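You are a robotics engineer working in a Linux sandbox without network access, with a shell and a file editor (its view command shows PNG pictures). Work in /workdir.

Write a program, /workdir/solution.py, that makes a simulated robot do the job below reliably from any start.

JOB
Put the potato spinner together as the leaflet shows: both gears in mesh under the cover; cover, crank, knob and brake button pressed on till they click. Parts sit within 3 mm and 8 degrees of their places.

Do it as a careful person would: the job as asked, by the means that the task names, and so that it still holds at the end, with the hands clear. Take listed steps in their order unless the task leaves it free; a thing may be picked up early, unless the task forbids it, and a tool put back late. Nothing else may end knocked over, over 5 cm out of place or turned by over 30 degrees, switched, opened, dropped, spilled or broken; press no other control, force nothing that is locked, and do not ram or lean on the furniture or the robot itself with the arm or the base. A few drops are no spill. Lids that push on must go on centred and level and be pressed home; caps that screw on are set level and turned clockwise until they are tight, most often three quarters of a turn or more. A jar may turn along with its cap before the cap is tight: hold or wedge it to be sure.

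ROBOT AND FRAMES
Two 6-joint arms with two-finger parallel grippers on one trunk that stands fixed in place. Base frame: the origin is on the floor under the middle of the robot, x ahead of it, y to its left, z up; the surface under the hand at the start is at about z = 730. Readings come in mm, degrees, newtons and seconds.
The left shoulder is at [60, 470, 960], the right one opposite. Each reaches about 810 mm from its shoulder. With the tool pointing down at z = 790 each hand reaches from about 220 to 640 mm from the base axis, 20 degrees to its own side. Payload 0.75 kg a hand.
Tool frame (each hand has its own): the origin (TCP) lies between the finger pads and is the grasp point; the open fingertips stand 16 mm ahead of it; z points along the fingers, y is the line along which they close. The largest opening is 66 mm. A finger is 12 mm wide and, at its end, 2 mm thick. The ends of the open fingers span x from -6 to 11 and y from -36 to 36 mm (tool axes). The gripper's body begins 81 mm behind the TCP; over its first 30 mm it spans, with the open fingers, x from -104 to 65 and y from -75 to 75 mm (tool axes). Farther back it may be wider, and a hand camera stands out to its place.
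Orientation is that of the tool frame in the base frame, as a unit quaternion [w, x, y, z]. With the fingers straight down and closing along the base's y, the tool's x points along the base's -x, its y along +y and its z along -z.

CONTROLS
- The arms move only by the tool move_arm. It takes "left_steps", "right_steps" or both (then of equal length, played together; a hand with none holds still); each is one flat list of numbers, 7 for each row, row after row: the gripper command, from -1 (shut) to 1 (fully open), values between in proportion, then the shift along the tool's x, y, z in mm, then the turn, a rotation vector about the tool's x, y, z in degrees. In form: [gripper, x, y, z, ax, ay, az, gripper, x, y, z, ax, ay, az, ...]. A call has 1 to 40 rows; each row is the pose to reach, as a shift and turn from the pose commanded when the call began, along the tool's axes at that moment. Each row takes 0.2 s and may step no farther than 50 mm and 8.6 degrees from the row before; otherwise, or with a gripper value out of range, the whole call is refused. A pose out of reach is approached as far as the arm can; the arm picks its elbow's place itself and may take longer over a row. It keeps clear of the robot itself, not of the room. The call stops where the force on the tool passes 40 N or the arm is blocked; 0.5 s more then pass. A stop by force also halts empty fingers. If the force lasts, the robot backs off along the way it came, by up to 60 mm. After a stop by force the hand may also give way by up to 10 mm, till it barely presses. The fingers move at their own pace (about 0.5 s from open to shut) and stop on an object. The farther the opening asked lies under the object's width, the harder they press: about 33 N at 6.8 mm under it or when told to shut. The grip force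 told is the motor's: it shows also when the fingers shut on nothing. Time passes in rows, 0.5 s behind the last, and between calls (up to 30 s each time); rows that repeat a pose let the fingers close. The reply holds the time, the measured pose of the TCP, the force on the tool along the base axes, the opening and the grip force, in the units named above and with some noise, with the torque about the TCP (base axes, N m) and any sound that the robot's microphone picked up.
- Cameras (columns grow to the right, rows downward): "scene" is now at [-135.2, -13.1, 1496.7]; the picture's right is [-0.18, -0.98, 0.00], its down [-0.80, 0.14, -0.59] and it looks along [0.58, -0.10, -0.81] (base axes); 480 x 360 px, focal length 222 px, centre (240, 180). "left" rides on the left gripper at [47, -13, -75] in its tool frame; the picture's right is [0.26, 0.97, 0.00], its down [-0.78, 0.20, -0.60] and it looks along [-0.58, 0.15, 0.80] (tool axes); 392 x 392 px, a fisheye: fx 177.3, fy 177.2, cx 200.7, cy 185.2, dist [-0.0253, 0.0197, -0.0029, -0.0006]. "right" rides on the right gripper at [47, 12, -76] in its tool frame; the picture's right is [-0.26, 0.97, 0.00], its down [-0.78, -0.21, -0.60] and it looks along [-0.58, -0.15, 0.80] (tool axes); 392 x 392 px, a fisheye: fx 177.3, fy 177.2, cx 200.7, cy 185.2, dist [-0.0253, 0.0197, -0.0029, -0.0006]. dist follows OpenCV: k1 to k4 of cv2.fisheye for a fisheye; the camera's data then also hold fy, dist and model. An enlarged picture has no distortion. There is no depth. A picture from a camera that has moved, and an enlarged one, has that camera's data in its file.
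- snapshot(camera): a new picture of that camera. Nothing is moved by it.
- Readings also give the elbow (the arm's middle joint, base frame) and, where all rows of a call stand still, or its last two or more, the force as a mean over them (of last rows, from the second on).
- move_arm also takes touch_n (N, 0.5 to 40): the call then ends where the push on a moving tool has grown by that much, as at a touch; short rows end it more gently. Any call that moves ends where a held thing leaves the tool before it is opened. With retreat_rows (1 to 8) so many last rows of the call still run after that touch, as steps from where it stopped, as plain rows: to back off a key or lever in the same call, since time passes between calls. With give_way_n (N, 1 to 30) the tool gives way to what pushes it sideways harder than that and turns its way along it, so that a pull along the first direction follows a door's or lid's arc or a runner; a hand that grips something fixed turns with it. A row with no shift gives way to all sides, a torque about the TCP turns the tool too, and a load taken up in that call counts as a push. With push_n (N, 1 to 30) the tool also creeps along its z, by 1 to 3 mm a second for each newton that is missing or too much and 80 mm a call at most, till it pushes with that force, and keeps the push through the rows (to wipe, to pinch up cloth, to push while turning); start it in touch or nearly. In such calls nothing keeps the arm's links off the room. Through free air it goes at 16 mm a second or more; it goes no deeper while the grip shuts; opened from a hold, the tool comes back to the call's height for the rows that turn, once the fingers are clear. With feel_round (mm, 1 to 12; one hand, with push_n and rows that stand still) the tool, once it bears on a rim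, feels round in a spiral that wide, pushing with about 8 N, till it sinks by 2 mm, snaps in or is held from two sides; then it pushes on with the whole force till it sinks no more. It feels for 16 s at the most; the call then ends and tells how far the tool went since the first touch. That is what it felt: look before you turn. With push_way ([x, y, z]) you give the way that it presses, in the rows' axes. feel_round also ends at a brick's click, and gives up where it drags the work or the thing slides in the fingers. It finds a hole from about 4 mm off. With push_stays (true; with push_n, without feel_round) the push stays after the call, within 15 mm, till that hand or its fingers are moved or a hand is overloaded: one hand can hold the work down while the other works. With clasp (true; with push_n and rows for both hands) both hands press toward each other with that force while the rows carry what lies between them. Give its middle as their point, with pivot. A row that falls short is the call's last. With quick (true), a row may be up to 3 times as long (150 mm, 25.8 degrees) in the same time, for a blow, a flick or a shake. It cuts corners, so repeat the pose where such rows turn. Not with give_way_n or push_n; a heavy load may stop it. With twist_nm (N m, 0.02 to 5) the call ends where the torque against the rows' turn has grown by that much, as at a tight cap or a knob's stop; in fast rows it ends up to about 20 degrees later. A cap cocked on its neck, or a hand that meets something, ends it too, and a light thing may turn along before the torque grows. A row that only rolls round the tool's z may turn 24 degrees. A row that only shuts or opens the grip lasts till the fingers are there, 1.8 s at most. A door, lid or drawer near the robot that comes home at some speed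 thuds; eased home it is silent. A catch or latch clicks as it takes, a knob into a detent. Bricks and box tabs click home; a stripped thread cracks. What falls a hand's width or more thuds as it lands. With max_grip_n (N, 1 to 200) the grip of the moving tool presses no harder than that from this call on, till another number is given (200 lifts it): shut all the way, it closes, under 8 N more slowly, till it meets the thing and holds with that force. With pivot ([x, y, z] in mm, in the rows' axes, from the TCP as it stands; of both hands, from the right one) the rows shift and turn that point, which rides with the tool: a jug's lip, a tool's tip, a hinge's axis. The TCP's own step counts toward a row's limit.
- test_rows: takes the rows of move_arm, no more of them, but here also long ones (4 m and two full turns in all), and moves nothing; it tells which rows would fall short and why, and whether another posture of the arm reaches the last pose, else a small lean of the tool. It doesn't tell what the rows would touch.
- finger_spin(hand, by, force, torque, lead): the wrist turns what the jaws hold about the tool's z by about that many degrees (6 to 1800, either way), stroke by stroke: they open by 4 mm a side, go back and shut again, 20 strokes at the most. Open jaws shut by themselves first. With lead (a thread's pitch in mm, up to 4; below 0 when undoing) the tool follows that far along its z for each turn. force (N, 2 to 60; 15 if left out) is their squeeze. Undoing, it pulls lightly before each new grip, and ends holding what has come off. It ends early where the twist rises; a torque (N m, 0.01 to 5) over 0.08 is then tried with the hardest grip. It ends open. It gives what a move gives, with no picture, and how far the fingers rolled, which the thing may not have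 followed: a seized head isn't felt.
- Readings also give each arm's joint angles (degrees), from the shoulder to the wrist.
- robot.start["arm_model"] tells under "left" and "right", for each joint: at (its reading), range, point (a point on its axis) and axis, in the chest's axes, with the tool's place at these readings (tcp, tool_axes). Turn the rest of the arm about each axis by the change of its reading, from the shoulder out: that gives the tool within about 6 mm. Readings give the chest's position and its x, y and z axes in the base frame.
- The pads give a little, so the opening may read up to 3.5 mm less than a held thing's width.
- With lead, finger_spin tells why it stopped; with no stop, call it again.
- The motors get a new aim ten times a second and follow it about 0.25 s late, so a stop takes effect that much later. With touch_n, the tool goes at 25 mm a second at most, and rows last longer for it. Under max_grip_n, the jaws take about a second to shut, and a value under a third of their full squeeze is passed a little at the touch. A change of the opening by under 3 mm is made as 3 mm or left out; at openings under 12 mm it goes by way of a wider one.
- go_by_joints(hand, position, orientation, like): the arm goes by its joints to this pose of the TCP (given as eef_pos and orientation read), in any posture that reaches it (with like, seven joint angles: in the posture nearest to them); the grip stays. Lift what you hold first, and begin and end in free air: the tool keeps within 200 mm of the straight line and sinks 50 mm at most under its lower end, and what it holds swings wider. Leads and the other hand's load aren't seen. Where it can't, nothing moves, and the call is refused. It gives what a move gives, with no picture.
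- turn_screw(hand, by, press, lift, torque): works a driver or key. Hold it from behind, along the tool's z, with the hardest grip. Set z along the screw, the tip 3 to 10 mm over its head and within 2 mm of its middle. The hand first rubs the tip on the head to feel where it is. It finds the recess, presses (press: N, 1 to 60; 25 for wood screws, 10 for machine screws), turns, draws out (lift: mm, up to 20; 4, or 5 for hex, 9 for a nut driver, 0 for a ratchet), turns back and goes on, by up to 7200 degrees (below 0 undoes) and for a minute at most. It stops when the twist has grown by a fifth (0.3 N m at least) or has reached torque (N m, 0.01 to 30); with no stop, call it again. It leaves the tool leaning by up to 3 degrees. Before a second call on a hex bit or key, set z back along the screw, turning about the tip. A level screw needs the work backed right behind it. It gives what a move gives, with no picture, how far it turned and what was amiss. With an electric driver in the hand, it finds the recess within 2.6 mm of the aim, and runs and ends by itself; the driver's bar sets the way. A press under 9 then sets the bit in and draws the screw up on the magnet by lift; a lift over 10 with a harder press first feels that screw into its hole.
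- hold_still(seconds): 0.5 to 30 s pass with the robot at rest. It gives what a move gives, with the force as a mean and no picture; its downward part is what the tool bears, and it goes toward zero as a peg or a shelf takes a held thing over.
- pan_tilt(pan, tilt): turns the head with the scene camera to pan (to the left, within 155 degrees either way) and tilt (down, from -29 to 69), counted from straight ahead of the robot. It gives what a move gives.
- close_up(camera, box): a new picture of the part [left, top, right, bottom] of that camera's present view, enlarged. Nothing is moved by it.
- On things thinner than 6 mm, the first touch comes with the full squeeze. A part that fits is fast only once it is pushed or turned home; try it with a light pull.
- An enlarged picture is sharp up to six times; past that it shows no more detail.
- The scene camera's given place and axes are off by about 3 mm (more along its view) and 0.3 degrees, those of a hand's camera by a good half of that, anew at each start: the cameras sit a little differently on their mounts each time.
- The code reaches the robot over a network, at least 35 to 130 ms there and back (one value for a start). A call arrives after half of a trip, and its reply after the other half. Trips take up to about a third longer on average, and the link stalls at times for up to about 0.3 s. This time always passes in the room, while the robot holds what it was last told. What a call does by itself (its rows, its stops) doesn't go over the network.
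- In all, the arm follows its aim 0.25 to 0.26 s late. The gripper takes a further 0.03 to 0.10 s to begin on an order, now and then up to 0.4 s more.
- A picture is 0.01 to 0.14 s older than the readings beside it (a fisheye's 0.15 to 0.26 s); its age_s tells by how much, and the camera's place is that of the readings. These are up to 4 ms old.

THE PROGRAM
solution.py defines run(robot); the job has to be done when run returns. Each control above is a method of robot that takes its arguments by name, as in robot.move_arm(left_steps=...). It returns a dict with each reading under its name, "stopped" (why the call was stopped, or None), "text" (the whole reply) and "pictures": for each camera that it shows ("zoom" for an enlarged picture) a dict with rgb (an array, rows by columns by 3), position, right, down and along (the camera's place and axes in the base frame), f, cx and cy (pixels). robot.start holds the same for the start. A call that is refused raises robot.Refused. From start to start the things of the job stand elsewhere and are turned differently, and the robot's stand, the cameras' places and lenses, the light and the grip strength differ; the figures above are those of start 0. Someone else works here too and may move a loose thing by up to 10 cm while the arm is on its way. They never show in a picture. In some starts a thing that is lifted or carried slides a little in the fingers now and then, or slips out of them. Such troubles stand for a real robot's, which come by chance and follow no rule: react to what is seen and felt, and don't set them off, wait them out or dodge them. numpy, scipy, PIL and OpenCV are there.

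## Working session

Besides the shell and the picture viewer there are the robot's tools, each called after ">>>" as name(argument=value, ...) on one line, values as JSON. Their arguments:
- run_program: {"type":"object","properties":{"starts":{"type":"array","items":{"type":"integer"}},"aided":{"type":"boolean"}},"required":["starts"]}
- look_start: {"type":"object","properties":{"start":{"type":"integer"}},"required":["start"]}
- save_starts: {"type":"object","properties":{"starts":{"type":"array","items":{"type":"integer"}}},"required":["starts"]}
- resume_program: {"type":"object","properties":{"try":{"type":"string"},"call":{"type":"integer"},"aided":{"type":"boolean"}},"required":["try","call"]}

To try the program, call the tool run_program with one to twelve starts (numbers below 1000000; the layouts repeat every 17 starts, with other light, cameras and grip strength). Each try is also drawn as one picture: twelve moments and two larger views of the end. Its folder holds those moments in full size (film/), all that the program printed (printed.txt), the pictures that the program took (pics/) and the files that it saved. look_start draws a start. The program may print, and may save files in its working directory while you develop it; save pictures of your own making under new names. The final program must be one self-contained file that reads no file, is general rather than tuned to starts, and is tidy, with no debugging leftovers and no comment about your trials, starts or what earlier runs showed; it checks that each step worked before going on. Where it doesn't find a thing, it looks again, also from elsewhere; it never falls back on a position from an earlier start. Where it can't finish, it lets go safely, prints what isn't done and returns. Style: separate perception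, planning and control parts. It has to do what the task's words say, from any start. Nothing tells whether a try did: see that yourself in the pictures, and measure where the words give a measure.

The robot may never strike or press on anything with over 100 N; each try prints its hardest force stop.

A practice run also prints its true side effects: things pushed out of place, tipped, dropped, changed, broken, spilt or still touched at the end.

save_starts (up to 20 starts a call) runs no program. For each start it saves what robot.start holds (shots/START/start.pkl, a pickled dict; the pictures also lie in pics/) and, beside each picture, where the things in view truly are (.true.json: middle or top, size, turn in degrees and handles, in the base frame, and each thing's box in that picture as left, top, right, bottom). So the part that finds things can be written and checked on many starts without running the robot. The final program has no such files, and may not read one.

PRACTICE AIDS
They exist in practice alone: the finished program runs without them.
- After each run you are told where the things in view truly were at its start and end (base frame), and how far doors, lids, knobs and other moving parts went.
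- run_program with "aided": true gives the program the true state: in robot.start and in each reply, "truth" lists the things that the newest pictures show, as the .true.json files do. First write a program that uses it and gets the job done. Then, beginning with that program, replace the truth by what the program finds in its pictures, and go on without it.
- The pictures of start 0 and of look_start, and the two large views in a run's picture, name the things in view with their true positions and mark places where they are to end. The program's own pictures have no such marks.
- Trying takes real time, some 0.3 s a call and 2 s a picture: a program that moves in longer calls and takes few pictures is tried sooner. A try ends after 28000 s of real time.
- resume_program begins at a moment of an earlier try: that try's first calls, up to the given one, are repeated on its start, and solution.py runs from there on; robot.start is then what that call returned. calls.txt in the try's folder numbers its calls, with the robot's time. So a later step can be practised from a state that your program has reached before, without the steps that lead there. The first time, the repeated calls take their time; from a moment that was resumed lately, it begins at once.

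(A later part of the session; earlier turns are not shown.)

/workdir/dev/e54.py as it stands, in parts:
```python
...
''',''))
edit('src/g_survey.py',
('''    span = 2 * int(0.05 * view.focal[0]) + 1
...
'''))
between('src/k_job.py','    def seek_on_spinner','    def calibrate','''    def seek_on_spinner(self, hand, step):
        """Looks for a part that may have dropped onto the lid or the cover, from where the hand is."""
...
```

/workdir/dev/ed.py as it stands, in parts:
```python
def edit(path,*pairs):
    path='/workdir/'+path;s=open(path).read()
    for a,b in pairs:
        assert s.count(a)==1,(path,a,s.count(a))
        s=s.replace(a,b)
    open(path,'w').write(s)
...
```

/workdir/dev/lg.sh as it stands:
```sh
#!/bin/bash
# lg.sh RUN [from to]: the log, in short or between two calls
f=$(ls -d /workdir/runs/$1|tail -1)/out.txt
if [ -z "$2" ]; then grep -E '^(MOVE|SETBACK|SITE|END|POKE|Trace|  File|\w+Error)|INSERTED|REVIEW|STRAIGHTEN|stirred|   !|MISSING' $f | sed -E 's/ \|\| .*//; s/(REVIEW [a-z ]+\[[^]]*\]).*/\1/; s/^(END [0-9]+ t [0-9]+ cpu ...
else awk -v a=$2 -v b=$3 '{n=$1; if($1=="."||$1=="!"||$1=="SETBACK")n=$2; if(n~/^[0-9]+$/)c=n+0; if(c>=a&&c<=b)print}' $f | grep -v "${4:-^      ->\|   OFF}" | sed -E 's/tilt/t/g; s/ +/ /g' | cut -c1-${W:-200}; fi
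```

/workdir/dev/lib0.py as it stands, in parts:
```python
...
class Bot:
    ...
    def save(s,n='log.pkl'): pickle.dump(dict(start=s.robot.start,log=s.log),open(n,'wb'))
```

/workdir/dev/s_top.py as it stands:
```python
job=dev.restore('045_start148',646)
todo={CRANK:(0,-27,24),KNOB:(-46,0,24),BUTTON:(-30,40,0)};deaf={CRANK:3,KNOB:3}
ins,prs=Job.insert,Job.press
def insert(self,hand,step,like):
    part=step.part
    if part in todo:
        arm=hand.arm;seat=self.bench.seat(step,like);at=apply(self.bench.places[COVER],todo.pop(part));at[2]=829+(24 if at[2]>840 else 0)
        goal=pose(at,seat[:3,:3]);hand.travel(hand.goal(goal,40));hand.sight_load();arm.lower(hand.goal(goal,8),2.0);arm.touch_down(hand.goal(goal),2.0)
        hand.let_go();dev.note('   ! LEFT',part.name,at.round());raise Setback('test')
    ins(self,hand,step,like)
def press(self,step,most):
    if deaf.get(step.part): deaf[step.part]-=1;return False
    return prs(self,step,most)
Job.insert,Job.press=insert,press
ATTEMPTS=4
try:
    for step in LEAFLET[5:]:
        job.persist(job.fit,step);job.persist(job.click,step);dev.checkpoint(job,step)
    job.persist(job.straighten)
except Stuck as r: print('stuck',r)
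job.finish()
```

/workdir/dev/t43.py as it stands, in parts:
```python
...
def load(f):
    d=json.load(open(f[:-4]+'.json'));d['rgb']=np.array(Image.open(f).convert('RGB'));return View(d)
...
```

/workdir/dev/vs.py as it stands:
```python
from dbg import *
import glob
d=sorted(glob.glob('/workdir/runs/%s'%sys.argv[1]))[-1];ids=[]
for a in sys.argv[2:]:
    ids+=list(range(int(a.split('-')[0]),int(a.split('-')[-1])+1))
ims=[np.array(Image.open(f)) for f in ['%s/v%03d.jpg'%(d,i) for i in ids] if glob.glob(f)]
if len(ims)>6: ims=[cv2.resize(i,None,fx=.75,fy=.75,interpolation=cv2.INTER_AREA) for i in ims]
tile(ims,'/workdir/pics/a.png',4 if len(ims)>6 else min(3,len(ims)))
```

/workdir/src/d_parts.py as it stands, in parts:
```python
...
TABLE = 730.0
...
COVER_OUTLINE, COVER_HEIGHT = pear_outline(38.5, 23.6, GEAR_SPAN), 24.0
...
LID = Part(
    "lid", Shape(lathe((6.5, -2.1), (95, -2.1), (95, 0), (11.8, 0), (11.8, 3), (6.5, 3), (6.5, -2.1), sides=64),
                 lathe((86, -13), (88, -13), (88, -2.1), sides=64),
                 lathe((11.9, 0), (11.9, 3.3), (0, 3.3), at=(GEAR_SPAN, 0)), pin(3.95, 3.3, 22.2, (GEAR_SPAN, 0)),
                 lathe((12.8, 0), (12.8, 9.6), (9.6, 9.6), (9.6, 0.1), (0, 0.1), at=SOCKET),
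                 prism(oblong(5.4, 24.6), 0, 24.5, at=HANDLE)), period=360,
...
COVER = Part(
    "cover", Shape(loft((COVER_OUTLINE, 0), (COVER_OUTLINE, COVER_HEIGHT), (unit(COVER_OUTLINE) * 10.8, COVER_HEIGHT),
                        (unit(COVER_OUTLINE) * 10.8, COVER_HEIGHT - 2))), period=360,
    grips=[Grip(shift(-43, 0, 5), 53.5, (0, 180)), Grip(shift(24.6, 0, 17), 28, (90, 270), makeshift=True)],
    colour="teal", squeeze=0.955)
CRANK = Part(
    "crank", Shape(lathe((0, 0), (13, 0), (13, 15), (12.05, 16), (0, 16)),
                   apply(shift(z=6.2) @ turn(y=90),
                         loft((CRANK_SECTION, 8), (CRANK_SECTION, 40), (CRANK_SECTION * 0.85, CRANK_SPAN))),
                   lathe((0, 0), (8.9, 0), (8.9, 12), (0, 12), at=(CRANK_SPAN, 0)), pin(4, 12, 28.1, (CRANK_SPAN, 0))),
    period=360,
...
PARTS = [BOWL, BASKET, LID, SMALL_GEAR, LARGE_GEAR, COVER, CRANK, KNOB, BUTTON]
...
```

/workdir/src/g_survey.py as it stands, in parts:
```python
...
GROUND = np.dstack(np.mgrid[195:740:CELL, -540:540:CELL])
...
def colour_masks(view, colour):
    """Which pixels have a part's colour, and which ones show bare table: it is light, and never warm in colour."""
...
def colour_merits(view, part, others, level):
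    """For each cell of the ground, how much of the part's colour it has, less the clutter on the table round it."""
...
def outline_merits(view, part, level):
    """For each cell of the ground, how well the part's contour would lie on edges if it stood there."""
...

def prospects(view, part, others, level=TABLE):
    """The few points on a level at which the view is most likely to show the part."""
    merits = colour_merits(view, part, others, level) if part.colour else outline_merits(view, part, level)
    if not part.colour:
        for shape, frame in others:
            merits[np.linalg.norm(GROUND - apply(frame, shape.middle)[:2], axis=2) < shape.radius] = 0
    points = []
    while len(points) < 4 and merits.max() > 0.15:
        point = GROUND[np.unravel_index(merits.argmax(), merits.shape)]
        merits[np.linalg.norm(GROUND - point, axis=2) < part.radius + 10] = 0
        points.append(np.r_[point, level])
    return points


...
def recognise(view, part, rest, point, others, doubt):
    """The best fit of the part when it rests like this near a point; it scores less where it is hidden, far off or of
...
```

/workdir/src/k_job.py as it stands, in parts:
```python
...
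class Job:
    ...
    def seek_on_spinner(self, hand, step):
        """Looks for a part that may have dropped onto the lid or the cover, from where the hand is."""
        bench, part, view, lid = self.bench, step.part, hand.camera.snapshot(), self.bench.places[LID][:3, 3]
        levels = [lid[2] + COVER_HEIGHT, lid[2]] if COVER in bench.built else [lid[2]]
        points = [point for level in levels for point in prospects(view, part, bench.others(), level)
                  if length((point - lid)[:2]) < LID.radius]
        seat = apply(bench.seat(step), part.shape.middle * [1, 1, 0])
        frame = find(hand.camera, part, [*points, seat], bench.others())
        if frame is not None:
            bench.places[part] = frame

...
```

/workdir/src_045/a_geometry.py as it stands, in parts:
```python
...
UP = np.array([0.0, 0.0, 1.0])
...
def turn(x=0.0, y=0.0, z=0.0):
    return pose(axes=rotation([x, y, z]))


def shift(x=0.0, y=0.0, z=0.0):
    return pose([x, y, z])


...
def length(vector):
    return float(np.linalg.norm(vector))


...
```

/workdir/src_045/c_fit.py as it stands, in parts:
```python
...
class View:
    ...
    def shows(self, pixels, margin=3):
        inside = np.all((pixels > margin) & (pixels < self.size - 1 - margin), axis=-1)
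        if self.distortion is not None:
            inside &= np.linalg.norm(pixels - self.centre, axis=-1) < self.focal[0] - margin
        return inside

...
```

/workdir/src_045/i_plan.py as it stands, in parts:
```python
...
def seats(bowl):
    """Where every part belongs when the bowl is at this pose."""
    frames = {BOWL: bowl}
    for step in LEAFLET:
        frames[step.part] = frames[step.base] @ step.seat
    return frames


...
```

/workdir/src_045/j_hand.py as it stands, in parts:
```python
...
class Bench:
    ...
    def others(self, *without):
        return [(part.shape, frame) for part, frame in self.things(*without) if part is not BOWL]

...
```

```bash
cd /workdir; dev/lg.sh 046_start148; grep -E "left recognise|right recognise" runs/046_start148/out.txt | awk '$4=="crank"' | cut -c1-130 | head -30
```

```text
MOVE crank right final w26 0.3 [ 291.2 -287.6 749.5] t [-8.7 -4.9] yaw -150.7 > [318.4 -19.2 873.7] t [ 9.7 -2. ] yaw -11.7
 ! LEFT crank [333. 6. 853.]
SETBACK 713 test
 MISSING crank crank [312, 11] y154 t0 z853
 REVIEW crank [-1.7 6.9 -1.3 0.3 0.3 10.2]
SETBACK 780 the crank is nowhere to be seen
 MISSING crank crank [312, 11] y154 t0 z853
 REVIEW crank [-1.1 1.7 -1.1 0.4 -0.1 3.9]
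MOVE crank left stop w8 4.8 [287.8 19.7 886.5] t [ 0.3 -0.2] yaw 64.6 > [461.2 170.9 762. ] t [-0. -0.] yaw 30.0
MOVE crank left final w26 0.6 [486.7 131.9 750.1] t [ 7.1 -7. ] yaw 135.1 > [318.3 -22.5 874.3] t [ 9.8 -1.5] yaw 171.5
 INSERTED crank [ 0.8 -1.2 2.2 -0.2 -0.1 0. ]
 REVIEW crank [-0.6 -0. 2.7 -0.2 -0.5 0.1]
SETBACK 911 the crank does not click
MOVE crank left final w26 0.3 [314.9 -23.4 873.7] t [ 9.1 -4.1] yaw -24.8 > [314.9 -23.4 873.7] t [ 9. -4.2] yaw -24.9
 stirred [ -0.6 1.6 -11.3 0.4 -0. 0.2] [-6. 10. 4.]
 stirred [-1.1 -1.4 -4.2 0. -0. -0.3] [-4. 10. -0.]
 INSERTED crank [ 1.9 -0.5 2.8 1.2 0.6 1. ]
 REVIEW crank [ 0.7 0.4 2.8 -0.2 -0.4 1.4]
POKE crank right 3.8018566780832944e-07
 ! 1005 r [322. -20. 888.] F [ 2. 3. 22.] heard: snap
MOVE knob left final w27 4.6 [311.6 171.8 752.7] t [-34.4 -20. ] yaw 30.2 > [290.4 13.5 900.8] t [-22.8 -28.9] yaw -128.3
 ! LEFT knob [360. -44. 853.]
SETBACK 1070 test
 MISSING knob knob [365, -43] y39 t0 z853
 REVIEW knob [ 0.5 0.2 0.2 0.3 -0.6 -0. ]
MOVE knob right final w27 0.7 [363.8 -46.9 889.9] t [-6.8 7. ] yaw 135.0 > [284.4 3.2 902.2] t [-6. 8.] yaw 126.9
 INSERTED knob [-1.3 3.1 0.5 0.7 -0.5 0.3]
 REVIEW knob [ 0.1 0.6 3.4 -0.4 -1.9 0. ]
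SETBACK 1162 the knob does not click
MOVE knob left final w27 0.2 [282.8 7.8 901.7] t [-0.2 -0.4] yaw -23.5 > [282.7 7.5 901.7] t [0. 0.] yaw -23.5
 INSERTED knob [-0.7 -0.5 1.2 -0.1 -0.2 -0.1]
 REVIEW knob [ 0.1 0.6 3. -1.2 -0.9 -0. ]
POKE knob left 0.03433185370307566
 ! 1248 l [283. 7. 917.] F [-7. 7. 16.] heard: snap
MOVE brake button left final w24 1.0 [305.3 115.5 756.7] t [ -2.3 -10.4] yaw -104.1 > [397. 12.5 856.5] t [ 0.8 -9.9] yaw -85.5
 ! LEFT brake button [330. -72. 829.]
SETBACK 1306 test
 MISSING brake button brake button [331, -95] y-6 t90 z824
 REVIEW brake button [ 2. 4.6 -1.9 -0.1 -0.2 -0. ]
MOVE brake button right final w24 6.8 [ 324.8 -111.7 847.9] t [ 5.5 44.5] yaw -96.6 > [400.2 0.9 855.1] t [-12. 34.8] yaw 109.0
 ! 1376 r [400. 5. 857.] F [-5. -7. 11.] heard: snap
 INSERTED brake button [ 0.6 1.5 0.7 -0. 0.2 -0.3]
 REVIEW brake button [-0.4 -0.2 1.4 -0.2 0.2 -0. ]
STRAIGHTEN right -12.0 lid [363, -40] y154 t0 z816 | crank [305, -6] y142 t2 z852
STRAIGHTEN right -3.8 lid [363, -40] y154 t0 z816 | crank [303, -10] y151 t2 z852
STRAIGHTEN right -2.2 lid [363, -40] y154 t0 z816 | crank [303, -10] y151 t2 z852
STRAIGHTEN right -3.2 lid [363, -40] y154 t0 z816 | crank [303, -10] y151 t2 z852
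END 1465 t 1854 cpu 101
730 right recognise crank v32 score 0.42 n 338 share 1.00 [328.6   0.6 855.5] tilt [0.1 1.5] yaw -167.0
730 right recognise crank v33 score 0.37 n 155 share 0.67 [304.   24.3 858.5] tilt [-38.6 -40.9] yaw -40.8
730 right recognise crank v34 score 0.48 n 252 share 1.00 [332.3   6.8 866.6] tilt [-21.8 -49. ] yaw 155.2
735 left recognise crank v35 score 0.18 n 160 share 0.54 [367.6  34.4 729.8] tilt [ 0.2 -0.1] yaw -150.2
735 left recognise crank v36 score 0.39 n 184 share 0.76 [312.3  49.9 742.4] tilt [ 14.3 -55.5] yaw 14.5
735 left recognise crank v37 score 0.42 n 221 share 0.91 [362.1  66.6 742.3] tilt [ 15.4 -55.2] yaw -164.4
736 left recognise crank v38 score 0.32 n 163 share 0.69 [435.6 -37.2 728.8] tilt [-0.2 -0.3] yaw 106.1
736 left recognise crank v39 score 0.37 n 149 share 0.73 [435.2 -42.1 743.7] tilt [45.  35.5] yaw 128.4
736 left recognise crank v40 score 0.33 n 142 share 0.71 [406.1  -7.8 742.8] tilt [43.1 37.8] yaw -48.7
737 left recognise crank v41 score 0.27 n 289 share 1.00 [193.4 191.3 729.8] tilt [-0.1 -0.2] yaw 75.7
737 left recognise crank v42 score 0.31 n 180 share 0.85 [227.9 219.9 745.2] tilt [-57.3   0. ] yaw -90.2
737 left recognise crank v43 score 0.30 n 207 share 1.00 [192.5 219.8 742.2] tilt [ 51.8 -24.5] yaw -115.3
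738 left recognise crank v44 score 0.28 n 271 share 1.00 [384.9  53.3 729.4] tilt [0. 0.] yaw -47.7
738 left recognise crank v45 score 0.30 n 158 share 0.72 [406.7  -8.1 742.4] tilt [54.7 17.2] yaw 107.4
738 left recognise crank v46 score 0.29 n 184 share 0.86 [386.2  24.4 742.1] tilt [45.  35.5] yaw -51.7
741 left recognise crank v47 score 0.38 n 195 share 0.69 [305.3 110.9 729.7] tilt [-0.6 -0.2] yaw 114.3
741 left recognise crank v48 score 0.34 n 129 share 0.59 [295.  107.3 741.4] tilt [53.4 20.8] yaw 111.3
741 left recognise crank v49 score 0.34 n 165 share 0.71 [308.7 110.6 743.9] tilt [-56.4  10.2] yaw 79.8
742 left recognise crank v50 score 0.15 n 221 share 0.67 [364.4  24.2 730.7] tilt [0.1 0. ] yaw -177.7
742 left recognise crank v51 score 0.19 n 175 share 0.69 [322.4  36.7 741.6] tilt [ -1.7 -57.3] yaw -1.7
742 left recognise crank v52 score 0.30 n 271 share 1.00 [347.2  61.8 744. ] tilt [ 25.5 -51.3] yaw -153.6
743 left recognise crank v53 score 0.50 n 172 share 1.00 [ 372.  -370.   731.2] tilt [ 0.1 -0.3] yaw -86.5
743 left recognise crank v54 score 0.52 n 140 share 1.00 [ 383.7 -391.8  743.2] tilt [-55.1 -15.6] yaw -74.2
743 left recognise crank v55 score 0.47 n 152 share 1.00 [ 397.9 -439.6  742.2] tilt [-55. -16.] yaw 106.2
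744 left recognise crank v56 score 0.52 n 161 share 1.00 [ 486.4 -418.4  730.6] tilt [0.2 0. ] yaw 109.0
744 left recognise crank v57 score 0.45 n 143 share 1.00 [ 484.4 -438.9  743.3] tilt [56.8  7.2] yaw 97.2
744 left recognise crank v58 score 0.38 n 174 share 1.00 [ 483.4 -438.8  743.5] tilt [-55.4  14.8] yaw 75.1
748 right recognise crank v59 score 0.45 n 173 share 1.00 [ 411.3 -415.5  729.3] tilt [0.1 0.3] yaw 135.1
748 right recognise crank v60 score 0.44 n 169 share 1.00 [ 410.3 -422.2  742. ] tilt [22.8 52.6] yaw 156.5
748 right recognise crank v61 score 0.46 n 130 share 1.00 [ 366.7 -385.2  743.3] tilt [50.2 27.7] yaw -61.1
```

```bash
cd /workdir; ls runs/046_start148/pics | grep -E "^(07[23]|7[23])" | head -20; sed -n 725,732p runs/046_start148/calls.txt | cut -c1-100; cat dev/tp.py; sed -n 1,30p dev/t44.py
```

```text
727_zoom.json
727_zoom.png
725 920.2 s move_arm
726 921.2 s move_arm
727 921.3 s close_up
728 921.8 s close_up
729 922.2 s snapshot
730 922.5 s close_up
731 930.8 s move_arm
732 931.8 s move_arm
"tp.py RUN ids...: tiles a run's own pictures into pics/a.png"
from dbg import *
import glob
ims=[]
for n in sys.argv[2:]:
    f=glob.glob('/workdir/runs/%s/pics/%03d_*.png'%(sys.argv[1],int(n)))[0];im=np.array(Image.open(f).convert('RGB'))
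    im=np.ascontiguousarray(cv2.resize(im,(340,340*im.shape[0]//im.shape[1]),interpolation=cv2.INTER_AREA));cv2.putText(im,n,(4,14),0,.5,(255,0,255),1,cv2.LINE_AA);ims.append(im)
tile(ims,'/workdir/pics/a.png',4)
from t43 import *
from maps import truth
for s in range(200+int(sys.argv[1]),212,2):
    pl=places_of(truth(s%17))
    fs=sorted(glob.glob('/workdir/runs/042_start%d/pics/*_zoom.png'%s),key=lambda f:int(f.split('/')[-1].split('_')[0]))[:24]
    for part in (CRANK,KNOB,BUTTON,SMALL_GEAR):
        p=apply(pl[part],part.shape.middle);vs=[v for v in map(load,fs) if v.eye[2]>1300 and v.focal[0]>900]
        v=min(vs,key=lambda v:length(v.project(p)-v.size/2))
        others=[(q.shape,T) for q,T in pl.items() if q not in (part,BOWL)]
        fits=[recognise(v,part,r,np.r_[p[:2],TABLE],others,0.6) for r in part.rests]
        for f in fits[1:]:f.score-=0.03
        print(s,part.name[:5],'%.2f'%fits[0].score,[round(f.evidence) for f in fits],end=' | ')
    print()
```

```bash
cd /workdir/dev; ls ../runs/046_start148/pics | wc -l;  ls ../runs/046_start148/pics | sort -n | head -30 | tr '\n' ' '; cat t43.py | head -20; python vs.py 046_start148 30 31 32
```

```text
390
704_zoom.json 704_zoom.png 705_zoom.json 705_zoom.png 706_zoom.json 706_zoom.png 707_zoom.json 707_zoom.png 708_zoom.json 708_zoom.png 709_zoom.json 709_zoom.png 710_zoom.json 710_zoom.png 713_zoom.json 713_zoom.png 714_zoom.json 714_zoom.png 715_zoom.json 715_zoom.png 718_zoom.json 718_zoom.png 727_zoom.json 727_zoom.png 742_zoom.json 742_zoom.png 745_zoom.json 745_zoom.png 774_zoom.json 774_zoom.png from world import *
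from g_survey import *
import glob,json,re
def load(f):
    d=json.load(open(f[:-4]+'.json'));d['rgb']=np.array(Image.open(f).convert('RGB'));return View(d)
def test(f,level,doubt,part=SMALL_GEAR):
    v=load(f);m=colour_masks(v,part.colour)[...,0]
    n,lab,st,cen=cv2.connectedComponentsWithStats(np.uint8(m))
    if n<2:return
    k=1+st[1:,4].argmax();p=v.on_level(cen[k],level+10);size=np.sqrt(st[k,4])/v.scale_at(p)
    if not 20<size<36 or st[k,0]==0 or st[k,1]==0 or st[k,2]<30 or st[k,4]/st[k,2]/st[k,3]<0.45 or abs(p[1])>420:return
    o=[]
    for r in part.rests[:3]:
        fit=recognise(v,part,r,np.r_[p[:2],level],[],doubt);o.append('%.2f n%3d ev %4.0f'%(fit.score,fit.count,fit.count*(fit.score-.5)))
    print(f.split('runs/')[1][9:],'eye%d'%v.eye[2],'px%d'%st[k,2],' | '.join(o),flush=True);return True
if __name__=='__main__':
  for s in range(200+int(sys.argv[1]),212,2):
    fs=sorted(glob.glob('/workdir/runs/042_start%d/pics/*_zoom.png'%s),key=lambda f:int(f.split('/')[-1].split('_')[0]));a=b=0
    for f in fs:
        z=json.load(open(f[:-4]+'.json'))['position'][2]
```

View /workdir/pics/a.png

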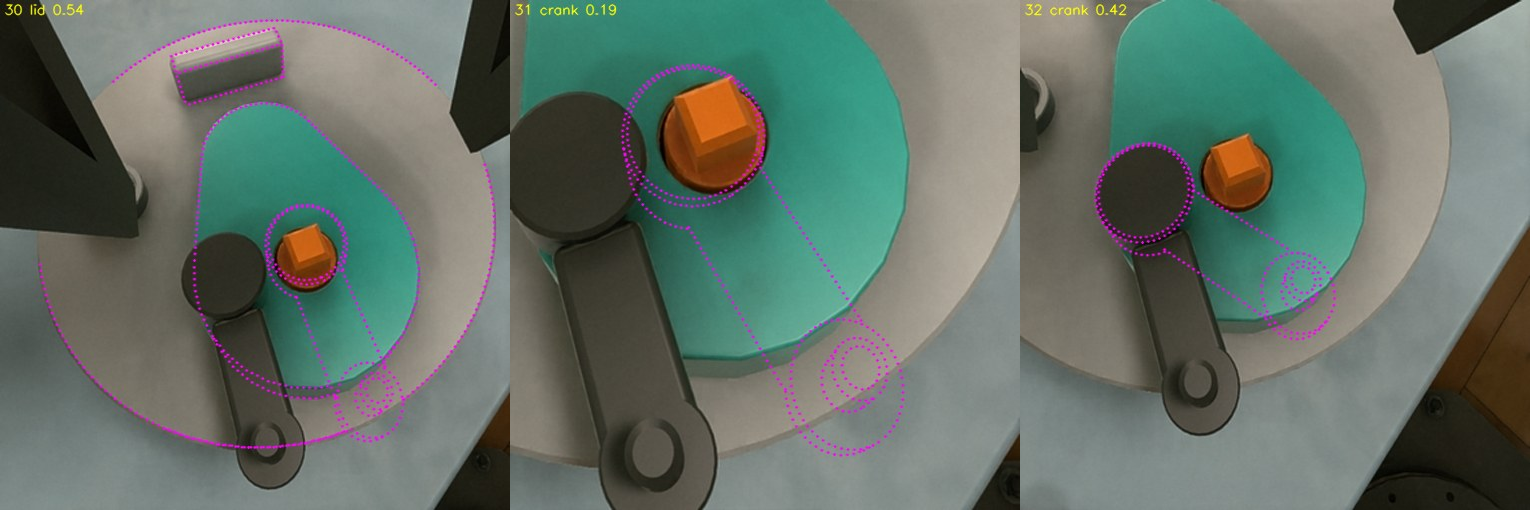

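```bash
cd /workdir/dev; cat > e55.py <<'E'
from ed import *
edit('src/g_survey.py',
('''def prospects(view, part, others, level=TABLE):
    """The few points on a level at which the view is most likely to show the part."""
    merits = colour_merits(view, part, others, level) if part.colour else outline_merits(view, part, level)
''','''def prospects(view, part, others, around=TABLE * UP, radius=np.inf):
    """The few points, on the level of a point and within a radius of it, where the part most likely shows."""
    level = around[2]
    merits = colour_merits(view, part, others, level) if part.colour else outline_merits(view, part, level)
    merits[np.linalg.norm(GROUND - around[:2], axis=2) > radius] = 0
'''))
edit('src/k_job.py',
('''        levels = [lid[2] + COVER_HEIGHT, lid[2]] if COVER in bench.built else [lid[2]]
        points = [point for level in levels for point in prospects(view, part, bench.others(), level)
                  if length((point - lid)[:2]) < LID.radius]
''','''        levels = [lid + COVER_HEIGHT * UP, lid] if COVER in bench.built else [lid]
        points = [point for level in levels for point in prospects(view, part, bench.others(), level, LID.radius)]
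'''))
E
python e55.py; cat > t48.py <<'E'
from t43 import *
from i_plan import seats
v=load('/workdir/runs/046_start148/pics/727_zoom.png')
pl=seats(shift(363,-40,TABLE)@turn(z=154));others=[(p.shape,pl[p]) for p in PARTS[1:6]]
lid=pl[LID][:3,3]
for r in (np.inf,95):
  for lev in (lid+24*UP,lid):
    pts=prospects(v,CRANK,others,lev,r);print(r,np.round(pts).tolist())
for p in prospects(v,CRANK,others,lid+24*UP,95):
    print(p,[round(recognise(v,CRANK,r,p,others,3).score,2) for r in CRANK.rests])
E
python t48.py; ls ../runs/046_start148/pics | grep -v zoom | head
```

```text
inf []
inf []
95 []
95 []
1015_left.json
1015_left.png
1039_left.json
1039_left.png
1147_left.json
1147_left.png
1230_left.json
1230_left.png
1267_left.json
1267_left.png
```

```bash
cd /workdir/dev; cat >> t48.py <<'E'
print(v.eye,v.focal)
m=colour_masks(v,'black');mer=colour_merits(v,CRANK,others,lid[2]+24);print(mer.max(),GROUND[np.unravel_index(mer.argmax(),mer.shape)])
Image.fromarray(np.hstack([v.rgb,np.uint8(np.dstack([m[...,0]]*3)*255)])).save('/workdir/pics/a.png')
E
python t48.py | tail -2
```

```text
[ 262.9 -291.1  854.7] [574. 574.]
0.0 [ 195. -540.]
```

View /workdir/pics/a.png

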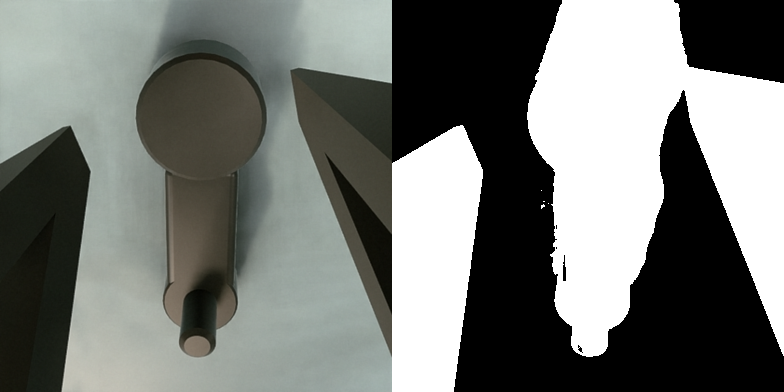

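```bash
cd /workdir/dev; ls ../runs/046_start148/pics | grep -v "zoom\|json" | sort -n | tr '\n' ' '; f=$(ls ../runs/046_start148/pics | grep "right.png" | sort -n | head -1); sed -i "s/727_zoom.png/$f/" t48.py; python t48.py
```

```text
783_right.png 788_left.png 795_left.png 802_right.png 808_right.png 814_right.png 817_right.png 819_right.png 820_right.png 821_right.png 823_right.png 826_left.png 833_left.png 834_left.png 851_right.png 1015_left.png 1039_left.png 1147_left.png 1230_left.png 1267_left.png 1291_left.png 1326_left.png 1383_left.png 1428_right.png 1454_right.png 1507_right.png inf [[195.0, -540.0, 853.0], [195.0, -495.0, 853.0], [195.0, -450.0, 853.0], [195.0, -405.0, 853.0]]
inf [[195.0, -540.0, 829.0], [195.0, -495.0, 829.0], [195.0, -450.0, 829.0], [195.0, -405.0, 829.0]]
95 [[312.0, -120.0, 853.0], [393.0, 12.0, 853.0], [330.0, -3.0, 853.0], [390.0, -57.0, 853.0]]
95 [[408.0, 12.0, 829.0], [450.0, -3.0, 829.0], [318.0, -123.0, 829.0], [399.0, -63.0, 829.0]]
[ 312. -120.  853.] [0.44, 0.58, 0.62]
[393.  12. 853.] [0.47, 0.57, 0.6]
[330.  -3. 853.] [0.79, 0.64, np.float64(0.47)]
[390. -57. 853.] [np.float32(0.42), np.float32(0.49), np.float32(0.49)]
[ 282.6   20.8 1029.2] [177.3 177.2]
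1.0 [ 195. -540.]
```

View /workdir/pics/a.png

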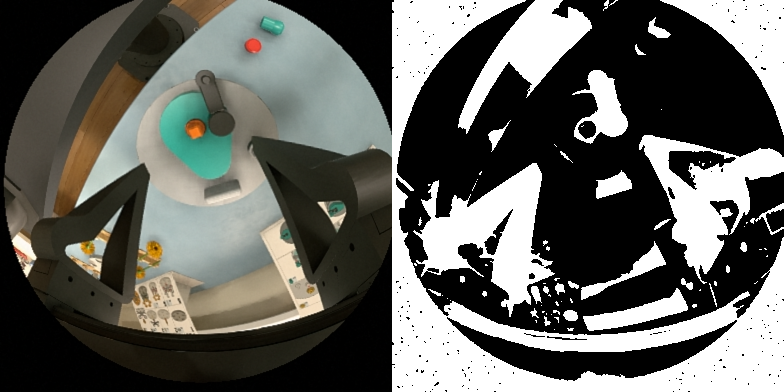

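```bash
cd /workdir; python dev/build.py; python dev/lint.py | grep -v ^unused; cp solution.py dev/final_047.py; python dev/build.py dev; cp -r src src_047
```

```text
undefined self top
attrs never read []
long [] False 2036
```

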